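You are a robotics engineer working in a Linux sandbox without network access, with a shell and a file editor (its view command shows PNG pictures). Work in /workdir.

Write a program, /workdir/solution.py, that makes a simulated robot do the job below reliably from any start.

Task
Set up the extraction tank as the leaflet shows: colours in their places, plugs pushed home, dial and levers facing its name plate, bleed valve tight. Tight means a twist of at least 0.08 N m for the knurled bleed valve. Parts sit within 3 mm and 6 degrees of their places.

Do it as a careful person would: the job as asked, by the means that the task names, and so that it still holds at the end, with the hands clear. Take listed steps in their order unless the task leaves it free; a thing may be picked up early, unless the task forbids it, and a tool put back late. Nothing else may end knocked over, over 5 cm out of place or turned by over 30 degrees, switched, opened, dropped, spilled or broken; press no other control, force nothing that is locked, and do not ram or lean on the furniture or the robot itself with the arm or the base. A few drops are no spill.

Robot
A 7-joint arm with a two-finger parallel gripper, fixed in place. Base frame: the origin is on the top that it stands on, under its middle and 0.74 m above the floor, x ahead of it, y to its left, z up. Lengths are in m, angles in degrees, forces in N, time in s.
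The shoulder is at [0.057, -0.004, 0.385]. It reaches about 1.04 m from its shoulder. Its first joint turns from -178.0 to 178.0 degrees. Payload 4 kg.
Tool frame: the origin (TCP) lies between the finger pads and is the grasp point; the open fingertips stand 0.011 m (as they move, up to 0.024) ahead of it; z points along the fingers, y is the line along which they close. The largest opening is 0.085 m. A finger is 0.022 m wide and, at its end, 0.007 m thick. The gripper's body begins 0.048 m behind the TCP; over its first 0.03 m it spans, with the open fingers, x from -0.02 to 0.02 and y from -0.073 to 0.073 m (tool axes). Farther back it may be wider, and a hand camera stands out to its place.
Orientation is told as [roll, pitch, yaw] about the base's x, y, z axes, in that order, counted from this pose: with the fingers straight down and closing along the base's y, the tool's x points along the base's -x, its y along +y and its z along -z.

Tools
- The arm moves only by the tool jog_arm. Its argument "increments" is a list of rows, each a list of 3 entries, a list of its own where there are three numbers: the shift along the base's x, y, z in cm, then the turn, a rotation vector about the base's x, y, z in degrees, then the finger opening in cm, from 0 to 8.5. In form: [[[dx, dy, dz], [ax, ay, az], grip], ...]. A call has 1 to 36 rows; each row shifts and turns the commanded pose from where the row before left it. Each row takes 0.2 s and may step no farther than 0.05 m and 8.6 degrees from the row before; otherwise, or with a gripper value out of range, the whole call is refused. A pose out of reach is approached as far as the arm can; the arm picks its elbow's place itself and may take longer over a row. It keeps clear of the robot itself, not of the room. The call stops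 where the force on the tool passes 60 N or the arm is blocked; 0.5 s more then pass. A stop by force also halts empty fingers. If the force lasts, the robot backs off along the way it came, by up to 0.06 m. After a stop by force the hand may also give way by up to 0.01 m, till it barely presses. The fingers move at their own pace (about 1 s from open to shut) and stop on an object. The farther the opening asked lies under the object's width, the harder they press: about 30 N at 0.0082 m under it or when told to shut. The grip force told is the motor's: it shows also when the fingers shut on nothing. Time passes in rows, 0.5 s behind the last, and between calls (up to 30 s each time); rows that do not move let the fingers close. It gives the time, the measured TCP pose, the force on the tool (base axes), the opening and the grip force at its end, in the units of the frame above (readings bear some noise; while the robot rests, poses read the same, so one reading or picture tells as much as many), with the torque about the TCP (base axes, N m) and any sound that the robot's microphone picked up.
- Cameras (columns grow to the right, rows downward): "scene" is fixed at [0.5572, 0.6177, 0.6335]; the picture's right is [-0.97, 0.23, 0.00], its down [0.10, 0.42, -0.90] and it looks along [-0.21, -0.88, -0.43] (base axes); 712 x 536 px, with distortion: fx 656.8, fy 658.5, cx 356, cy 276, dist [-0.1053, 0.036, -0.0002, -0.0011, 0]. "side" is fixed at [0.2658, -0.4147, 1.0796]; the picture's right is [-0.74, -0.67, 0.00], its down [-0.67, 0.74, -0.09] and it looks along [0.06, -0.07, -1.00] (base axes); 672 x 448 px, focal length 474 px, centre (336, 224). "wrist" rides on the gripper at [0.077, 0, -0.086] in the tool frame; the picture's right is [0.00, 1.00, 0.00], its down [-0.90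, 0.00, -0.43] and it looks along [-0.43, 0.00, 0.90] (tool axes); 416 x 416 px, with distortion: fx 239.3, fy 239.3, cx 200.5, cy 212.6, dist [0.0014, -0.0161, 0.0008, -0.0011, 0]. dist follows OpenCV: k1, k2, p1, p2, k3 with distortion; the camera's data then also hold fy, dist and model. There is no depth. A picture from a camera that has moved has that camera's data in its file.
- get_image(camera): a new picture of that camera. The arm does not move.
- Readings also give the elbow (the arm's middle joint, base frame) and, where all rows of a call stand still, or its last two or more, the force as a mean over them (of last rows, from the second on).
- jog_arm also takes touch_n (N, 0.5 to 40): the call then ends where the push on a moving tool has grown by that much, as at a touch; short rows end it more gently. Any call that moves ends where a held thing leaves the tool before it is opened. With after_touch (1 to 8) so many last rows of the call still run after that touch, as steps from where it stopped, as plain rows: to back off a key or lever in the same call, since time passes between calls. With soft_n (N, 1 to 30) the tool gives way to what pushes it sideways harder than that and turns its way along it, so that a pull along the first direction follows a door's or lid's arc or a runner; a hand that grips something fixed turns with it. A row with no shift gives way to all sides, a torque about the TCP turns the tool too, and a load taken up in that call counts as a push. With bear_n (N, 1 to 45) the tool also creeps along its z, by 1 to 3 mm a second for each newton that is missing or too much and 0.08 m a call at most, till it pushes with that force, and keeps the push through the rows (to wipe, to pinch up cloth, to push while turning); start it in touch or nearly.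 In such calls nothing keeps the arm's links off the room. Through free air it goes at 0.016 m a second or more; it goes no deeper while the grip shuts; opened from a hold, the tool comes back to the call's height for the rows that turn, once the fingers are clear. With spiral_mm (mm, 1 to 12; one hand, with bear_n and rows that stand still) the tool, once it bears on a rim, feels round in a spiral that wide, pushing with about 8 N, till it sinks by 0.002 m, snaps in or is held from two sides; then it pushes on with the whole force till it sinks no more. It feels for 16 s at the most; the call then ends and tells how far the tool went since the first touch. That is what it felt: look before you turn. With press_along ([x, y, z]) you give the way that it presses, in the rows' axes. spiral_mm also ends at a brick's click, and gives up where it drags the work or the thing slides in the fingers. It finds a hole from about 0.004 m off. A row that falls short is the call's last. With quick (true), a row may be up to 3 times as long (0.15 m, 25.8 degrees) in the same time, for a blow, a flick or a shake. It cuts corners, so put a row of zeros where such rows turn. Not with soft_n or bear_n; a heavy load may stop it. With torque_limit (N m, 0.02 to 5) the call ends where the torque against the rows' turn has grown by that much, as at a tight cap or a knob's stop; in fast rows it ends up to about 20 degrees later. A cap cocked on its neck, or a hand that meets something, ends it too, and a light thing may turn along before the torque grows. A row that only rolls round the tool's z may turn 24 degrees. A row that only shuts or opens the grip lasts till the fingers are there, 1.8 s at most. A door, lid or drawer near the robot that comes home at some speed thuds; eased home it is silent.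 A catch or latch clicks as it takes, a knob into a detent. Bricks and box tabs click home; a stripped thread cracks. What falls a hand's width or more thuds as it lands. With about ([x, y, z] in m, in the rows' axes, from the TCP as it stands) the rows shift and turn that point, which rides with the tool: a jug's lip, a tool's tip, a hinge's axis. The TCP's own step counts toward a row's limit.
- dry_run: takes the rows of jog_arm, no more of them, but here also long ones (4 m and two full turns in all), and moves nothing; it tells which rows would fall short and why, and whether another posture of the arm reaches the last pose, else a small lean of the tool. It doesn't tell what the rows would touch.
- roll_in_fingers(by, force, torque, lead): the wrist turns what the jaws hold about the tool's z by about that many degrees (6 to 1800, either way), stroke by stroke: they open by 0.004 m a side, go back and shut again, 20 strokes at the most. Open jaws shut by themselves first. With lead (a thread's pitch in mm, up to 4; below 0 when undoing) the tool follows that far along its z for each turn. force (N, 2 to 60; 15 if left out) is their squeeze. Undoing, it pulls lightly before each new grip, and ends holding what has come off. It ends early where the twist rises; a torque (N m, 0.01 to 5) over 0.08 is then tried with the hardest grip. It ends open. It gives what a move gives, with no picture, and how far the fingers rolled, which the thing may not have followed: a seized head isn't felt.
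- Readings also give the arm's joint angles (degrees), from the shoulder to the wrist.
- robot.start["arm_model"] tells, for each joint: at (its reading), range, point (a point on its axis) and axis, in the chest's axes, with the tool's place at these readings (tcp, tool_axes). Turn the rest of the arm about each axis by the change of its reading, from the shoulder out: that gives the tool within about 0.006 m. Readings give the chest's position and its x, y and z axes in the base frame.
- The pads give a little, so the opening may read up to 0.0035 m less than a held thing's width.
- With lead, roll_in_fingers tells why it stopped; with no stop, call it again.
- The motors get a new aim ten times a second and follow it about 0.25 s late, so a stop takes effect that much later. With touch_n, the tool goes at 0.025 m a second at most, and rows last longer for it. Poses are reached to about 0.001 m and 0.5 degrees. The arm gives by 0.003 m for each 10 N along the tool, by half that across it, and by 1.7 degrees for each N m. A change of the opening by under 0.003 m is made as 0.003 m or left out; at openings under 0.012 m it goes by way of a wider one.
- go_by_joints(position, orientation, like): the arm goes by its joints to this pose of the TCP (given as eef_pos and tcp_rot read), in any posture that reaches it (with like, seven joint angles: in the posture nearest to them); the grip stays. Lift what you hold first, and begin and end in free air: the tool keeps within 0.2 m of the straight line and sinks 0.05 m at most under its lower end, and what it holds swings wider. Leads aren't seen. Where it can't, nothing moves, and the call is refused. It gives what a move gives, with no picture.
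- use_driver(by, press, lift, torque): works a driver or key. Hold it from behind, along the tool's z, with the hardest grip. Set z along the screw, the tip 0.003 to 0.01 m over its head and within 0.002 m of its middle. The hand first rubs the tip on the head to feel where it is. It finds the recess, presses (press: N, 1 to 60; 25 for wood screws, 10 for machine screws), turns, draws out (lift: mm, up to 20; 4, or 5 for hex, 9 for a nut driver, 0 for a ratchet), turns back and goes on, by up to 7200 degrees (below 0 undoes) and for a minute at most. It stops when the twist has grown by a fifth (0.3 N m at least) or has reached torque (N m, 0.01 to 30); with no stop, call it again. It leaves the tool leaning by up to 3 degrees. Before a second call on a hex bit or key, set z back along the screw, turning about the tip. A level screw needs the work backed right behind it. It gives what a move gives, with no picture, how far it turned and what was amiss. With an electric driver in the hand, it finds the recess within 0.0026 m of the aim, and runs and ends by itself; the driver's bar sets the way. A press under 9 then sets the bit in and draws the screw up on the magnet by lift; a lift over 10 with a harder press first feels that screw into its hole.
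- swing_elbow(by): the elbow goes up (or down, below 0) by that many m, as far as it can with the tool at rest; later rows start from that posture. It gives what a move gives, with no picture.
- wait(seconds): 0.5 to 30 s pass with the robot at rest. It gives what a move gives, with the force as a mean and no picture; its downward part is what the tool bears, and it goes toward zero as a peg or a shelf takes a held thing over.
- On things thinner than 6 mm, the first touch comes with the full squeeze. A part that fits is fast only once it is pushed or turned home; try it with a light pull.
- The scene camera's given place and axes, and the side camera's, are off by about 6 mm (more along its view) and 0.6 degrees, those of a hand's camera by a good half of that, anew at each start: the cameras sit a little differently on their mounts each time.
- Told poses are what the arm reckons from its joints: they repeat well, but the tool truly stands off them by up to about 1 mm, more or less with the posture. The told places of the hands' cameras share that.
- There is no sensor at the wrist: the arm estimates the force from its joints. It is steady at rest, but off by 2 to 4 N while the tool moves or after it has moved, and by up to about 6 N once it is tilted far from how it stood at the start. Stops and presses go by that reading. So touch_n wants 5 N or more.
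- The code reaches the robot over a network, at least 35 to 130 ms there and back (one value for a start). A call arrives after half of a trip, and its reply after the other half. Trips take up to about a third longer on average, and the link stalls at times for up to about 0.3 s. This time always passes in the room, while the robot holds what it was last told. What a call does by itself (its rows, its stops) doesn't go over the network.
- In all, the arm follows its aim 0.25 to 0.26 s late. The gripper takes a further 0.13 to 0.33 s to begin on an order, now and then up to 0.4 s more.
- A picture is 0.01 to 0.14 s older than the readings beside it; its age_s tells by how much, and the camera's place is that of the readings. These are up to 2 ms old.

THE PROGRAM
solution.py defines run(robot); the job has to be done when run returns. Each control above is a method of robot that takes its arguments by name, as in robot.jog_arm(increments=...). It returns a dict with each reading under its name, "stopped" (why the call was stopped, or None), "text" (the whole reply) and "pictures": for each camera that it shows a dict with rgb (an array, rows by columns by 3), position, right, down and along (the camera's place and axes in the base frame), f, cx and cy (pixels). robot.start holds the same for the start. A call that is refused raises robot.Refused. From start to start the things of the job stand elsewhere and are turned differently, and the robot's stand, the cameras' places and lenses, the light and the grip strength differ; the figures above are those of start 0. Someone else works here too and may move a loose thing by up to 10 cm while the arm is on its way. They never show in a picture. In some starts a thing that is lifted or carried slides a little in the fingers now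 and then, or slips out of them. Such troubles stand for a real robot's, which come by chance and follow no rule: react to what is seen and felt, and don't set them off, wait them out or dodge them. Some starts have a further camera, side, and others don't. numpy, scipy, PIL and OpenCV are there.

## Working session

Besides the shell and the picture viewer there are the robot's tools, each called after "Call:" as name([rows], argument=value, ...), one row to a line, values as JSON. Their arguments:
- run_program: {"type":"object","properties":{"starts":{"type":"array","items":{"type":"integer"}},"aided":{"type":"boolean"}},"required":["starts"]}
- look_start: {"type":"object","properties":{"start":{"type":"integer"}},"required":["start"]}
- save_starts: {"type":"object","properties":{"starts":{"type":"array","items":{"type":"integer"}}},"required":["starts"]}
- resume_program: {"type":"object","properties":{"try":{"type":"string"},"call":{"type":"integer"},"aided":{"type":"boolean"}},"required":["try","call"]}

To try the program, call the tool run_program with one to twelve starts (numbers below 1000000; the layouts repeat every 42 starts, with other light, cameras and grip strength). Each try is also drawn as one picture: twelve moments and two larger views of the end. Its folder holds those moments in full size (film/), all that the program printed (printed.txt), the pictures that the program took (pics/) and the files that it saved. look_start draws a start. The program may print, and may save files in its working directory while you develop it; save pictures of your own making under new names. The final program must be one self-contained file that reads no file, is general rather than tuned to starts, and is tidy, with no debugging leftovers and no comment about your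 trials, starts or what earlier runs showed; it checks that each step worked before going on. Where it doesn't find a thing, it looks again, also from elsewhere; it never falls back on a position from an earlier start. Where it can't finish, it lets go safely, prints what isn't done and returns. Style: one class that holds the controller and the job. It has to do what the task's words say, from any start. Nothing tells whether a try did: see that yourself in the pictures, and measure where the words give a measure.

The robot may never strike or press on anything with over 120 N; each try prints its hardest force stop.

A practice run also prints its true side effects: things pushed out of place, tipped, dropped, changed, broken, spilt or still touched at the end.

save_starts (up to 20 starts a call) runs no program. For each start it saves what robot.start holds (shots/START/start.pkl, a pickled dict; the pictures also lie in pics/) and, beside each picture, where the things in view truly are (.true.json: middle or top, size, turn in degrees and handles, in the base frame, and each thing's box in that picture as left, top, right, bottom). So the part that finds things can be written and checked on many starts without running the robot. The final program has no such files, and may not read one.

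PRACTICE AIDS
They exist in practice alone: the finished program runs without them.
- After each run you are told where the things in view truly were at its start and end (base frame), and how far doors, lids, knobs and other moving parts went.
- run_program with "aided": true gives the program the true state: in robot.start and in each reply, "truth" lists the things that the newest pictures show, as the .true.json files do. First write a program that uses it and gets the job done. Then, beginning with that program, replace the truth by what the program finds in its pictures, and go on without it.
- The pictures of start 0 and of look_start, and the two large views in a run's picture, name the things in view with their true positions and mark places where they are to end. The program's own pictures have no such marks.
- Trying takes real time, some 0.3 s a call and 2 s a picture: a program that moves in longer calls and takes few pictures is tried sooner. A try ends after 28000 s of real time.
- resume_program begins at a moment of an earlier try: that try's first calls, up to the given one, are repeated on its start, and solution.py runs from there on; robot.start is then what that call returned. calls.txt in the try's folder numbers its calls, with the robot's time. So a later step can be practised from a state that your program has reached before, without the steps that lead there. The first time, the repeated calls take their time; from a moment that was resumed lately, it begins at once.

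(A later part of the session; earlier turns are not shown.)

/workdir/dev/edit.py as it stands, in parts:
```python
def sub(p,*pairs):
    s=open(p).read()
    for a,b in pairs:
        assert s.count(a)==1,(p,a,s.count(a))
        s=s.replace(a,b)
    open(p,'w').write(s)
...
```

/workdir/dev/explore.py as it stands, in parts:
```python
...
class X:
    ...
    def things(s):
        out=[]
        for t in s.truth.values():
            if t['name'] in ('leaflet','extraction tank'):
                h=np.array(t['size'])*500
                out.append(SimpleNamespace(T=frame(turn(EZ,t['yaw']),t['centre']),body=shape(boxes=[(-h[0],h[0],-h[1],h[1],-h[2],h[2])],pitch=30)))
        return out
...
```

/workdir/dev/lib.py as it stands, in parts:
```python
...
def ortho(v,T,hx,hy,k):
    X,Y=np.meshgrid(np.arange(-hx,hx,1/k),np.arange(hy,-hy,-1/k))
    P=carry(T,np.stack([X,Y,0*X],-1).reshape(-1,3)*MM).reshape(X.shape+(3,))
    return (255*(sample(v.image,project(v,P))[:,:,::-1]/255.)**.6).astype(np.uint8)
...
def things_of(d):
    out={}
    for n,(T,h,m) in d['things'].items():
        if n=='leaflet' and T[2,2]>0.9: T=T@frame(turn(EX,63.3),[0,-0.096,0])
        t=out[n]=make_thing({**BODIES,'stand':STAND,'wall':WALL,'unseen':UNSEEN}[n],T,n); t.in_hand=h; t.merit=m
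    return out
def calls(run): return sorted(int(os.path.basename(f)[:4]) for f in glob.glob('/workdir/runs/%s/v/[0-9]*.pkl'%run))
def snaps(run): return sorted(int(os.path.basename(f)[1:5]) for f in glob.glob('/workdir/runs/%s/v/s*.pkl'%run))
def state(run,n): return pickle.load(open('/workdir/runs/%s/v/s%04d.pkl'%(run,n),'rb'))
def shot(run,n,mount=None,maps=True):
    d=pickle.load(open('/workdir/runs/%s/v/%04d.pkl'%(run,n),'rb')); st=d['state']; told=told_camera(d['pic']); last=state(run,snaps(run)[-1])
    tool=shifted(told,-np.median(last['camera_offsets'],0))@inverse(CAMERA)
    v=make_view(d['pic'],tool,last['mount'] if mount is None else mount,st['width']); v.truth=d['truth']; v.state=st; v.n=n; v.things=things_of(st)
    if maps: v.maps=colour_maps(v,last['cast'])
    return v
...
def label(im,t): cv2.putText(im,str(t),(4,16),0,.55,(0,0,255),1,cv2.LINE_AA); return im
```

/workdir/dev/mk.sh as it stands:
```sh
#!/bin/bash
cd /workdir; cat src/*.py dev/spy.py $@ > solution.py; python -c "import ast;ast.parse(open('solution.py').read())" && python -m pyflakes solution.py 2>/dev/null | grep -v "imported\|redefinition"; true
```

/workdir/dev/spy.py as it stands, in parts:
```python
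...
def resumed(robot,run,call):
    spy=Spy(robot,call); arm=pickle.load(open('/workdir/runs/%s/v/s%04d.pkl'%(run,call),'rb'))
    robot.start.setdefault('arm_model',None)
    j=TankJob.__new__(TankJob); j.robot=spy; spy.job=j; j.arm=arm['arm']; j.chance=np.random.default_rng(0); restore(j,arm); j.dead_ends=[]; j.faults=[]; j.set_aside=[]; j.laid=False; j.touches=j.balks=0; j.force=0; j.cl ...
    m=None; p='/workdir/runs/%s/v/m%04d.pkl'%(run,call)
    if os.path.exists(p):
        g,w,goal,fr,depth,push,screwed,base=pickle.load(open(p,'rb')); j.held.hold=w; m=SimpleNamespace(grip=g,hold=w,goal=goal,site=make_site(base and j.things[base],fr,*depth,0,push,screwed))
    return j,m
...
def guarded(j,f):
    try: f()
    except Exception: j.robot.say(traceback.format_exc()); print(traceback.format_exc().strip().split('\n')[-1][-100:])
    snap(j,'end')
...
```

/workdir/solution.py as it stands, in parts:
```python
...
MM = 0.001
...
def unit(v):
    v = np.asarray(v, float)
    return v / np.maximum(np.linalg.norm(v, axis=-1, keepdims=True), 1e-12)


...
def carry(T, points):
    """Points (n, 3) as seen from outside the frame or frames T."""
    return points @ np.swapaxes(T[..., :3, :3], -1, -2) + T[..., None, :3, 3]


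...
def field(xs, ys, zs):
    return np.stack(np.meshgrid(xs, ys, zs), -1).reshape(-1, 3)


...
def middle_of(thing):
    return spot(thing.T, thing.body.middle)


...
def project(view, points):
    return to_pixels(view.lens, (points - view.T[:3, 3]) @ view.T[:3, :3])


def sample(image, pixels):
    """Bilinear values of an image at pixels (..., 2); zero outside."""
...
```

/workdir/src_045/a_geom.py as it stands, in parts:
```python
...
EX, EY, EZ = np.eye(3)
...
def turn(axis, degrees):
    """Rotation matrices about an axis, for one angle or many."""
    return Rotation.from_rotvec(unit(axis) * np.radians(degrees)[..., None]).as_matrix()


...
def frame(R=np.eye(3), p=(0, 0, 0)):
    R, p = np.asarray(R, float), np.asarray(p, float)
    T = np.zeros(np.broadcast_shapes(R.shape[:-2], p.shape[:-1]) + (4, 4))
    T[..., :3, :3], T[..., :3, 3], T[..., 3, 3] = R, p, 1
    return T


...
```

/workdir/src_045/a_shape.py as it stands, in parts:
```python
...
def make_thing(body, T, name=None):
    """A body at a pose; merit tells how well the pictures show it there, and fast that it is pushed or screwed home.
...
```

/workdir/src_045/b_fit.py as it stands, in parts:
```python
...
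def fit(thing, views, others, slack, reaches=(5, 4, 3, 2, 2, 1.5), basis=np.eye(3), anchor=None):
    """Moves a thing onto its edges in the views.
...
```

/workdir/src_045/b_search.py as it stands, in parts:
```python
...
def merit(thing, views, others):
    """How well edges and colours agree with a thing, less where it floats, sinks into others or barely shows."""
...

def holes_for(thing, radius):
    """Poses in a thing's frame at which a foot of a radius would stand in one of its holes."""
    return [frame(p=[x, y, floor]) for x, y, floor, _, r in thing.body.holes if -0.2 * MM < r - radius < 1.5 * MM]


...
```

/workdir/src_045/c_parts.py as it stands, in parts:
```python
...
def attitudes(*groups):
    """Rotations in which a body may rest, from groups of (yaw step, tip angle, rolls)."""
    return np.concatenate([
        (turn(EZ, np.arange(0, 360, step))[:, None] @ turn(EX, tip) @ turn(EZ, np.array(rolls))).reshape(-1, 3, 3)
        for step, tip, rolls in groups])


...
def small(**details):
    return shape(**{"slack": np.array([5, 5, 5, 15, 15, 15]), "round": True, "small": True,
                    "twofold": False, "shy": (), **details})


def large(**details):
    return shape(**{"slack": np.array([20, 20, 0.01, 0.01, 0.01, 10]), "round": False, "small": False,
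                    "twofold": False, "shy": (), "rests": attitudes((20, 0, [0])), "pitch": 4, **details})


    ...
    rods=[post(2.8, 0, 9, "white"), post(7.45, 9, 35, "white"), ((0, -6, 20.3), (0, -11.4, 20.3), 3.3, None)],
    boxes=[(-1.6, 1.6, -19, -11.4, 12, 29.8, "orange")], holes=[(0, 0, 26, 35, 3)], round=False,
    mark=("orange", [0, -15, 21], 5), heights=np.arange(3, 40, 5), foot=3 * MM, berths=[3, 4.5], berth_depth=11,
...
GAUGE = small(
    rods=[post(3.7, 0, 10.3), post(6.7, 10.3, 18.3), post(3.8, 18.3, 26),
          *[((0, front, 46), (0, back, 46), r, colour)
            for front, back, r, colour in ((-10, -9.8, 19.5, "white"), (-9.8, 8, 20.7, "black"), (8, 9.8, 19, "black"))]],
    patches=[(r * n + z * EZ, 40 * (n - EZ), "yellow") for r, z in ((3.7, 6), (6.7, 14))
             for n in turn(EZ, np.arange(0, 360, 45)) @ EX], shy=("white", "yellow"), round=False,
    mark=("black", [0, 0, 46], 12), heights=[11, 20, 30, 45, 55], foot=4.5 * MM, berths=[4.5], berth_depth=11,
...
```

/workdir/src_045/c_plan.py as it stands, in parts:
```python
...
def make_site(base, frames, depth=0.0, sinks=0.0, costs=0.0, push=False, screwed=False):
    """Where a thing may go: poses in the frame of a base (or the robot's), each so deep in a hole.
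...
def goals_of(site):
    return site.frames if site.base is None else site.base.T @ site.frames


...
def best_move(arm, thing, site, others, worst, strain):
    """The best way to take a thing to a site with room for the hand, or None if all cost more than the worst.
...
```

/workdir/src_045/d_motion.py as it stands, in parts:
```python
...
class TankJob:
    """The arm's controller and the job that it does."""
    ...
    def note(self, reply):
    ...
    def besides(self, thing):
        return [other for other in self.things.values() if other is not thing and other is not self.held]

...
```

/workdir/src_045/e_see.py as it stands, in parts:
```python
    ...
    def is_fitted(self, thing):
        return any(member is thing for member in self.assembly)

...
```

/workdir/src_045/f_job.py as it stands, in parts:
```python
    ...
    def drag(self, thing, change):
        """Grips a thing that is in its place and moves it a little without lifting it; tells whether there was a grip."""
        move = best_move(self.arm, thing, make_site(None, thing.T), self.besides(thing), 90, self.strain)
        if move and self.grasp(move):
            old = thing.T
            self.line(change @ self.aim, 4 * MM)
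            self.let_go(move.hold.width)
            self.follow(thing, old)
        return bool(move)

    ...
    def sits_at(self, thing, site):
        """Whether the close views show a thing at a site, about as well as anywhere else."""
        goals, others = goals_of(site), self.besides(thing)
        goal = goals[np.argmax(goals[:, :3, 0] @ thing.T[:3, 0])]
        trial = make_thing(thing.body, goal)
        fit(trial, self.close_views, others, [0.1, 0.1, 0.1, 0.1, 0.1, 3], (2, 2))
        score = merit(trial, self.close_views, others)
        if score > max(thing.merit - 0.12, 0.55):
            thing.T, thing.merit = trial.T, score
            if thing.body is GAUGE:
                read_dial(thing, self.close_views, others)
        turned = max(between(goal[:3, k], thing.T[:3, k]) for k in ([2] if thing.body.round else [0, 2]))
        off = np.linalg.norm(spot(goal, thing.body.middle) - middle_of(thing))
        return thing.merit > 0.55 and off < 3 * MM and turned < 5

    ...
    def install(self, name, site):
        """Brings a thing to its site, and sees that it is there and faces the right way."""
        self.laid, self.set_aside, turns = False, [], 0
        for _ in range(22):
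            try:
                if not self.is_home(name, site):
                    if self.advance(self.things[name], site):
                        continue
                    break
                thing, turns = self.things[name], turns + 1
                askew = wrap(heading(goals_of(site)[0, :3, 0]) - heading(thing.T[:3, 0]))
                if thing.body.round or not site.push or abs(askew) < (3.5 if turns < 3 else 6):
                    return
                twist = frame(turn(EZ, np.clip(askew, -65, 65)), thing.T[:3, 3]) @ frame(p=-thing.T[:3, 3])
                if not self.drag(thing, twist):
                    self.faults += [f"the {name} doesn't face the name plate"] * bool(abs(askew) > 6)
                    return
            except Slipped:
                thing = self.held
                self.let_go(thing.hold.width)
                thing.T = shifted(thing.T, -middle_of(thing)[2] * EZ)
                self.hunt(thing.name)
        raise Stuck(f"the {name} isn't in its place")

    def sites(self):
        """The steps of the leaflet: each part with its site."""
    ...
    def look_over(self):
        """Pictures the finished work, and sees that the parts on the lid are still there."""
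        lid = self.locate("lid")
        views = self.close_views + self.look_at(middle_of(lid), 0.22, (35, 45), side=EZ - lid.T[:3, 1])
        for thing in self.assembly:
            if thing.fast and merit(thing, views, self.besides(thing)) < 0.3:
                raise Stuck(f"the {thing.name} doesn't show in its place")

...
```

```bash
cd /workdir; python - <<'E'
exec(open('dev/edit.py').read())
sub('src/c_parts.py',
 ('''                    "twofold": False, "shy": (), **details})''','''                    "twofold": False, "swivel": 0, "shy": (), **details})'''),
 ('''                    "twofold": False, "shy": (), "rests": attitudes((20, 0, [0])), "pitch": 4, **details})''',
  '''                    "twofold": False, "swivel": 0, "shy": (), "rests": attitudes((20, 0, [0])), "pitch": 4, **details})'''),
 ('''holes=[(0, 0, 26, 35, 3)], round=False,''','''holes=[(0, 0, 26, 35, 3)], round=False, swivel=176,'''),
 ('''shy=("white", "yellow"), round=False,''','''shy=("white", "yellow"), round=False, swivel=88,'''))
sub('src/b_search.py',
 ('''def holes_for(thing, radius):''','''def seated(body, goal, views, others):
    """The body as it best fits the views at a goal; one with a dial or lever may be swivelled there."""
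    trials = [make_thing(body, goal @ frame(turn(EZ, yaw))) for yaw in range(-body.swivel, body.swivel + 1, 8)]
    slack, reaches = ([0.6, 0.6, 0.3, 0.1, 0.1, 6], (3, 2, 2)) if body.swivel else ([0.1] * 5 + [3], (2, 2))
    for trial in trials:
        fit(trial, views, others, slack, reaches)
        trial.merit = merit(trial, views, others)
    return max(trials, key=lambda trial: trial.merit)


def holes_for(thing, radius):'''))
sub('src/f_job.py',
 ('''        trial = make_thing(thing.body, goal)
        fit(trial, self.close_views, others, [0.1, 0.1, 0.1, 0.1, 0.1, 3], (2, 2))
        score = merit(trial, self.close_views, others)
        if score > max(thing.merit - 0.12, 0.55):
            thing.T, thing.merit = trial.T, score
''','''        trial = seated(thing.body, goal, self.close_views, others)
        if trial.merit > max(thing.merit - 0.12, 0.55):
            thing.T, thing.merit = trial.T, trial.merit
'''),
 ('''        move = best_move(self.arm, thing, make_site(None, thing.T), self.besides(thing), 90, self.strain)
''','''        site = make_site(None, thing.T if self.is_fitted(thing) else change @ thing.T)
        move = best_move(self.arm, thing, site, self.besides(thing), 90, self.strain)
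'''),
 ('''                if thing.body.round or not site.push or abs(askew) < (3.5 if turns < 3 else 6):
                    return
''','''                if not thing.body.swivel or abs(askew) < (3.5 if turns < 4 else 5):
                    return
'''),
 ('''                if not self.drag(thing, twist):
''','''                if turns > 7 or not self.drag(thing, twist):
'''))
E
awk 'length>124' src/*.py | head; cat > dev/x2.py <<'E'
def run(robot):
    j,m=resumed(robot,'041_start198',252); j.note(robot.start)
    j.assembly=[t for t in j.assembly]
    twists={'stopcock 1':16,'stopcock 2':-45,'stopcock 3':-9}
    f0=TankJob.tool_for
    def tool_for(s,move):
        T=f0(s,move)
        if move.site.push and move.thing.name in twists:
            p=goals_of(move.site)[move.goal][:3,3]; T=frame(turn(EZ,twists[move.thing.name]),p)@frame(p=-p)@T
        return T
    TankJob.tool_for=tool_for
    def f():
        for name,site in j.sites().items():
            if j.is_fitted(j.things[name]) or 'cartridge' in name: continue
            j.install(name,site); t=j.things[name]; j.assembly.append(t); t.T=goals_of(site)[0]
        j.look_over(); print(j.faults)
    guarded(j,f)
E
grep -n "SNAP.*\(lower\|install\)" runs/041_start198/log.txt | tr '\n' ';' | cut -c1-900
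```

```text
24:SNAP 27 install rack cpu 76;41:SNAP 48 lower cpu 78;68:SNAP 75 lower cpu 82;85:SNAP 87 install red tube cpu 83;108:SNAP 108 lower cpu 93;124:SNAP 119 install yellow tube cpu 94;146:SNAP 140 lower cpu 110;163:SNAP 152 install blue tube cpu 114;184:SNAP 174 lower cpu 127;201:SNAP 186 install lid cpu 131;217:SNAP 206 lower cpu 134;232:SNAP 217 install gauge cpu 135;256:SNAP 237 lower cpu 168;274:SNAP 252 install valve cpu 169;296:SNAP 272 lower cpu 180;332:SNAP 298 install stopcock 1 cpu 181;352:SNAP 314 lower cpu 197;379:SNAP 339 lower cpu 205;410:SNAP 366 lower cpu 213;435:SNAP 388 install stopcock 2 cpu 214;452:SNAP 408 lower cpu 217;478:SNAP 434 lower cpu 219;508:SNAP 462 lower cpu 222;549:SNAP 496 install stopcock 3 cpu 223;577:SNAP 519 lower cpu 254;610:SNAP 547 lower cpu 271;636:SNAP 571 lower cpu 273;665:SNAP 598 lower cpu 275;700:SNAP 627 install red cartridge cpu 276;716:SNAP 6
```

```bash
cd /workdir; sed -i "s/041_start198',252/041_start216',242/; s/twists={.*/twists={'gauge':11,'stopcock 1':16,'stopcock 2':-35,'stopcock 3':-8}/" dev/x2.py; ls runs/041_start216/v/s0242.pkl; dev/mk.sh dev/x2.py
```

```text
runs/041_start216/v/s0242.pkl
```

Call:
resume_program(try="041_start216", call=242, aided=true)

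```text
start 216: the program ran to its end; ended at 1530 s after 506 calls; force stops 0; side effects: none; picture: runs/046_start216/film.png
truly, at the start (base frame, m): extraction tank middle [0.674, -0.149, 0.036], turned -94.0 degrees; white tube rack middle [0.857, -0.331, 0.021], turned 127.0 degrees; teal tank lid middle [0.782, -0.459, 0.021], turned 154.0 degrees; red collection tube middle [0.409, -0.189, 0.009], turned -44.0 degrees; yellow collection tube middle [0.598, 0.018, 0.025], turned 112.0 degrees; blue collection tube middle [0.453, -0.141, 0.031], turned 135.0 degrees; vacuum gauge middle [0.347, -0.107, 0.014], turned 27.0 degrees; knurled bleed valve middle [0.509, 0.043, 0.024], turned 135.0 degrees; white stopcock middle [0.526, -0.067, 0.029], turned -45.0 degrees; red sorbent cartridge middle [0.31, -0.071, 0.01], turned -5.0 degrees; white stopcock middle [0.492, 0.092, 0.011], turned -174.0 degrees; yellow sorbent cartridge middle [0.343, 0.007, 0.01], turned -19.0 degrees; white stopcock middle [0.466, -0.116, 0.027], turned -130.0 degrees; blue sorbent cartridge middle [0.388, 0.048, 0.01], turned -35.0 degrees; cartridge board middle [0.477, -0.046, 0.012], turned 135.0 degrees
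truly, at the end (base frame, m): extraction tank middle [0.672, -0.149, 0.036], turned -99.0 degrees; white tube rack middle [0.673, -0.15, 0.025], turned 81.0 degrees; teal tank lid middle [0.672, -0.149, 0.08], turned -98.0 degrees; red collection tube middle [0.68, -0.104, 0.039], turned 156.0 degrees; yellow collection tube middle [0.674, -0.15, 0.039], turned 107.0 degrees; blue collection tube middle [0.667, -0.195, 0.039], turned 127.0 degrees; vacuum gauge middle [0.715, -0.088, 0.118], turned -88.0 degrees; knurled bleed valve middle [0.695, -0.219, 0.099], turned 132.0 degrees; white stopcock middle [0.66, -0.193, 0.104], turned -98.0 degrees; red sorbent cartridge middle [0.31, -0.071, 0.01], turned -5.0 degrees; white stopcock middle [0.667, -0.148, 0.104], turned -99.0 degrees; yellow sorbent cartridge middle [0.343, 0.007, 0.01], turned -19.0 degrees; white stopcock middle [0.674, -0.102, 0.104], turned -98.0 degrees; blue sorbent cartridge middle [0.388, 0.048, 0.01], turned -35.0 degrees; cartridge board middle [0.477, -0.046, 0.012], turned 135.0 degrees; lid board middle [0.805, -0.37, 0.003], turned 127.0 degrees
["the gauge doesn't face the name plate"]
```

```bash
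cd /workdir; grep -n "DRAG\|sits_at\|FINAL\|install\|HUNT\|FAILED" runs/046_start216/log.txt | cut -c1-160; awk '/DRAG gauge/{c++} c==1' runs/046_start216/log.txt | head -50 | cut -c1-170
```

```text
1:SNAP 242 install gauge cpu 1
99: sits_at gauge False 0.96 err [-0.3 -0.3  0.8] tilt 0/0 yaw -84.0/-84.0 yaw off 10.3
100: DRAG gauge [  0.    0.  -10.3] [0. 0. 0.]
116: sits_at gauge False 0.87 err [-0.1  0.4  0.6] tilt 0/0 yaw -85.7/-85.0 yaw off 9.4
117: DRAG gauge [ 0.   0.  -9.4] [0. 0. 0.]
133: sits_at gauge False 0.88 err [0.1 0.2 0.6] tilt 0/0 yaw -85.6/-85.0 yaw off 9.8
134: DRAG gauge [ 0.   0.  -9.8] [-0.  0.  0.]
150: sits_at gauge False 0.92 err [-0.8 -0.5  1. ] tilt 0/0 yaw -85.8/-86.0 yaw off 10.0
151: DRAG gauge [  0.   0. -10.] [0. 0. 0.]
167: sits_at gauge False 0.96 err [-0.1 -0.   0.9] tilt 0/0 yaw -86.7/-86.0 yaw off 10.0
168: DRAG gauge [  0.   0. -10.] [0. 0. 0.]
184: sits_at gauge False 0.95 err [0.2 0.1 0.7] tilt 0/0 yaw -87.6/-87.0 yaw off 9.9
185: DRAG gauge [ 0.   0.  -9.9] [0. 0. 0.]
201: sits_at gauge False 0.97 err [-0.4 -0.5  0.9] tilt 0/0 yaw -88.3/-88.0 yaw off 9.9
202: DRAG gauge [ 0.   0.  -9.9] [0. 0. 0.]
218: sits_at gauge False 0.96 err [-0.1 -0.3  0.7] tilt 0/0 yaw -89.0/-88.0 yaw off 9.9
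219:SNAP 453 install valve cpu 134
260: sits_at valve True 1.00 err [0.1 1.  0.5] tilt 0/0 yaw 126.3/131.0 yaw off -135.0
261:SNAP 485 install stopcock 1 cpu 143
331: sits_at stopcock 1 False 1.05 err [-0.5  0.2  0.3] tilt 0/0 yaw -82.9/-83.0 yaw off 15.8
332: DRAG stopcock 1 [  0.    0.  -15.8] [ 0. -0.  0.]
348: sits_at stopcock 1 True 1.10 err [-0.7 -0.   0. ] tilt 0/0 yaw -98.8/-99.0 yaw off -0.1
349:SNAP 564 install stopcock 2 cpu 157
441: sits_at stopcock 2 False 1.08 err [0.1 0.6 0.6] tilt 0/0 yaw -133.3/-134.0 yaw off -34.5
442: DRAG stopcock 2 [ 0.   0.  34.5] [0. 0. 0.]
460: sits_at stopcock 2 True 1.09 err [-0.7  0.7  0.1] tilt 0/0 yaw -98.9/-99.0 yaw off -0.2
461:SNAP 672 install stopcock 3 cpu 173
514: sits_at stopcock 3 False 1.08 err [-0.9  0.1  0. ] tilt 0/0 yaw -107.0/-107.0 yaw off -8.3
515: DRAG stopcock 3 [0.  0.  8.3] [0. 0. 0.]
531: sits_at stopcock 3 True 1.06 err [-0.3  0.2  0.3] tilt 0/1 yaw -98.0/-98.0 yaw off 0.4
535:FINAL rra 1.4/0 rtu 0.9/0 ytu 2.2/0 btu 2.3/0 lli 0.0/1 gga 1.0/11 vva 1.0/0 s1 1.0/1 s2 0.9/0 s3 1.2/1 rca 395.5/0t88 yca 389.4/0t88 bca 393.0/0t88
 DRAG gauge [  0.    0.  -10.3] [0. 0. 0.]
  confirm 333 gauge 3 True 1.00 err [ 0.1 -0.1  1.2] tilt 1/0 yaw -83.5/-84.0
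    334 743s jog_ [0. 0. 0.]  p [712.6 -84.9 203.6] F [ 2.8 -2.1 -1.5] M [33. 51.  2.] w27.5 g0 mF: [2.71, -2.19, -1.46]
    335 744s jog_ [ -0.2   0.2 -34.6]  p [712.4 -85.1 168.9] F [ 2.5 -0.5 -0.7] M [12. 31.  8.] w27.5 g0 
    336 746s jog_ [  0.   0. -15.] touch=10 p [712.2 -84.8 154.2] F [ 3.5 -1.  -0.6] M [-9. 50.  1.] w27.5 g0 
    337 747s jog_ [0. 0. 0.]  p [712.2 -84.9 154.4] F [ 3.5 -0.3 -1.2] M [-20.  49.  -9.] w20.1 g27 mF: [3.51, -0.31, -1.18]
  grip 338 32 err [-0.2 -0.5  0.8] tilt 1/0 yaw -83.5/-84.0
 take True
    339 748s jog_ [0.  0.1 0. ]  p [712.1 -84.5 154.4] F [ 3.1  0.1 -2.4] M [-19.  29. 103.] w22.8 g31 
    340 750s jog_ [0. 0. 0.]  p [712.7 -85.6 154. ] F [ 0.6 -1.4 -1.2] M [12. -2.  9.] w29.6 g0 mF: [1.72, -0.8, -1.61]
    341 751s jog_ [ 0.  0. 10.]  p [712.9 -85.8 163.9] F [ 3.  -1.2 -5.1] M [18. 37. 14.] w29.6 g0 
    342 752s jog_ [ 0.  0. 40.]  p [712.2 -85.7 203.7] F [ 1.5 -0.3 -4.3] M [ 8. 11. 18.] w29.6 g0 
    343 754s jog_ [0. 0. 0.]  p [712.2 -85.3 203.8] F [ 2.1 -0.7 -3.8] M [14. 22. 13.] w85.3 g0 mF: [1.9, -0.69, -3.79]
SNAP 343 locate gauge cpu 116
  confirm 347 gauge 2 True 0.94 err [1.1 0.9 1. ] tilt 3/0 yaw -84.4/-85.0
  touch_up lid [-0.6  0.5] sup 0.60 err [ 0.6 -0.5 -0. ] tilt 0/0 yaw -95.0/-95.0
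 sits_at gauge False 0.87 err [-0.1  0.4  0.6] tilt 0/0 yaw -85.7/-85.0 yaw off 9.4
```

```bash
cd /workdir; grep -A9 "DRAG stopcock" runs/046_start216/log.txt | grep -B2 -A1 "take True" | cut -c1-150; grep -h "choose gauge.*> lid" runs/039*/log.txt runs/04[016]*/log.txt | awk '{print $7}' | sort | uniq -c; grep -h -B1 -A3 "sits_at gauge True" runs/04[01]*/log.txt | grep sits_at | awk '{printf "%s ", $NF}'; grep -n "def install" -A26 src/f_job.py
```

```text
    553 1212s jog_ [0. 0. 0.]  p [ 678.  -103.4  129. ] F [5.2 0.6 0.6] M [ 1. 75.  3.] w14.3 g23 mF: [5.17, 0.6, 0.37]
  grip 554 34 err [-0.6  0.1  0.6] tilt 1/0 yaw -82.6/-83.0
 take True
    555 1214s jog_ [ 0. -0.  0.]  p [ 678.  -103.4  129.1] F [ 3.  -0.6  1. ] M [28. 36. -1.] w14.3 g24 
--
    660 1384s jog_ [0. 0. 0.]  p [ 670.9 -148.5  126.7] F [ 6.5 -1.1 -0.7] M [43. 89. 10.] w15.0 g22 mF: [6.59, -1.07, -0.56]
  grip 661 51 err [-0.1  0.9  1.1] tilt 1/0 yaw -133.6/-134.0
 take True
    662 1386s jog_ [ 0.   0.1 -0. ]  p [ 670.9 -148.6  126.8] F [ 2.3 -1.5 -0.3] M [26. 35.  8.] w15.0 g22 
--
    728 1498s jog_ [0. 0. 0.]  p [ 664.8 -193.8  125.8] F [ 2.6 -0.2 -0.3] M [12. 30. -4.] w14.3 g25 mF: [2.95, 0.2, -0.75]
  grip 729 51 err [-0.9  1.5  0.2] tilt 1/1 yaw -106.9/-107.0
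 take True
    730 1499s jog_ [-0.  0.  0.]  p [ 664.8 -193.8  125.5] F [ 4.3 -1.8 -1.8] M [32. 73. 12.] w14.3 g25 
     33 w19.8
     15 w41.4
-0.0 -0.5 -0.3 -0.2 -0.1 0.1 -0.5 -0.0 -0.3 0.1 0.0 0.2 0.1 0.3 0.1 2.8 0.1 0.4 -0.2 -0.2 0.5 -0.2 363:    def install(self, name, site):
364-        """Brings a thing to its site, and sees that it is there and faces the right way."""
365-        self.laid, self.set_aside, turns = False, [], 0
366-        for _ in range(22):
367-            try:
368-                if not self.is_home(name, site):
369-                    if self.advance(self.things[name], site):
370-                        continue
371-                    break
372-                thing, turns = self.things[name], turns + 1
373-                askew = wrap(heading(goals_of(site)[0, :3, 0]) - heading(thing.T[:3, 0]))
374-                if not thing.body.swivel or abs(askew) < (3.5 if turns < 4 else 5):
375-                    return
376-                twist = frame(turn(EZ, np.clip(askew, -65, 65)), thing.T[:3, 3]) @ frame(p=-thing.T[:3, 3])
377-                if turns > 7 or not self.drag(thing, twist):
378-                    self.faults += [f"the {name} doesn't face the name plate"] * bool(abs(askew) > 6)
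379-                    return
380-            except Slipped:
381-                thing = self.held
382-                self.let_go(thing.hold.width)
383-                thing.T = shifted(thing.T, -middle_of(thing)[2] * EZ)
384-                self.hunt(thing.name)
385-        raise Stuck(f"the {name} isn't in its place")
386-
387-    def sites(self):
388-        """The steps of the leaflet: each part with its site."""
389-        def at(*place):
```

```bash
cd /workdir; python - <<'E'
exec(open('dev/edit.py').read())
sub('src/c_parts.py',('round=False, swivel=88,','round=False, swivel=24,'))
sub('src/f_job.py',
 ('''        """Brings a thing to its site, and sees that it is there and faces the right way."""
''','''        """Brings a thing to its site, and sees that it is there and faces the right way.

        A stopcock that is askew is turned in its seat; the gauge doesn't turn once it is home.
        """
'''),
 ('''                if turns > 7 or not self.drag(thing, twist):
''','''                if thing.body is GAUGE or turns > 7 or not self.drag(thing, twist):
'''))
E
cat src/*.py > solution.py; python -m pyflakes solution.py; awk 'length>124' solution.py; md5sum solution.py
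cat > dev/t61.py <<'E'
exec(open('/workdir/dev/lib2.py').read())
tiles=[]
for r in sorted(glob.glob('runs/04[01]*'))[::2]:
    run=os.path.basename(r); n=snaps(run)[-1]; L=things_of(state(run,n))['leaflet']; best=None
    for k in calls(run)[:60:2]:
        v=shot(run,k,maps=False); P=carry(L.T,field([-200,200],[10,290],0)*MM); loc=(P-v.T[:3,3])@v.T[:3,:3]
        G=carry(L.T,field(np.arange(-200,201,20),np.arange(10,291,20),0)*MM); loc=(G-v.T[:3,3])@v.T[:3,:3]
        s=np.mean(sample(v.free,project(v,G))*(loc[:,2]>0))*abs(unit(v.T[:3,3]-middle_of(L))@L.T[:3,2])/np.linalg.norm(v.T[:3,3]-middle_of(L))
        if best is None or s>best[0]: best=(s,v)
    tiles.append(label(np.ascontiguousarray(ortho(best[1],L.T@frame(p=[0,.148,0]),210,150,1)),run))
cv2.imwrite('dev/m.png',np.vstack([np.hstack(tiles[k:k+4]) for k in range(0,12,4)]))
E
python dev/t61.py
```

```text
45283f2975e6b2a3143d7d7834e0fdca  solution.py
python3.13: No module named pyflakes
```

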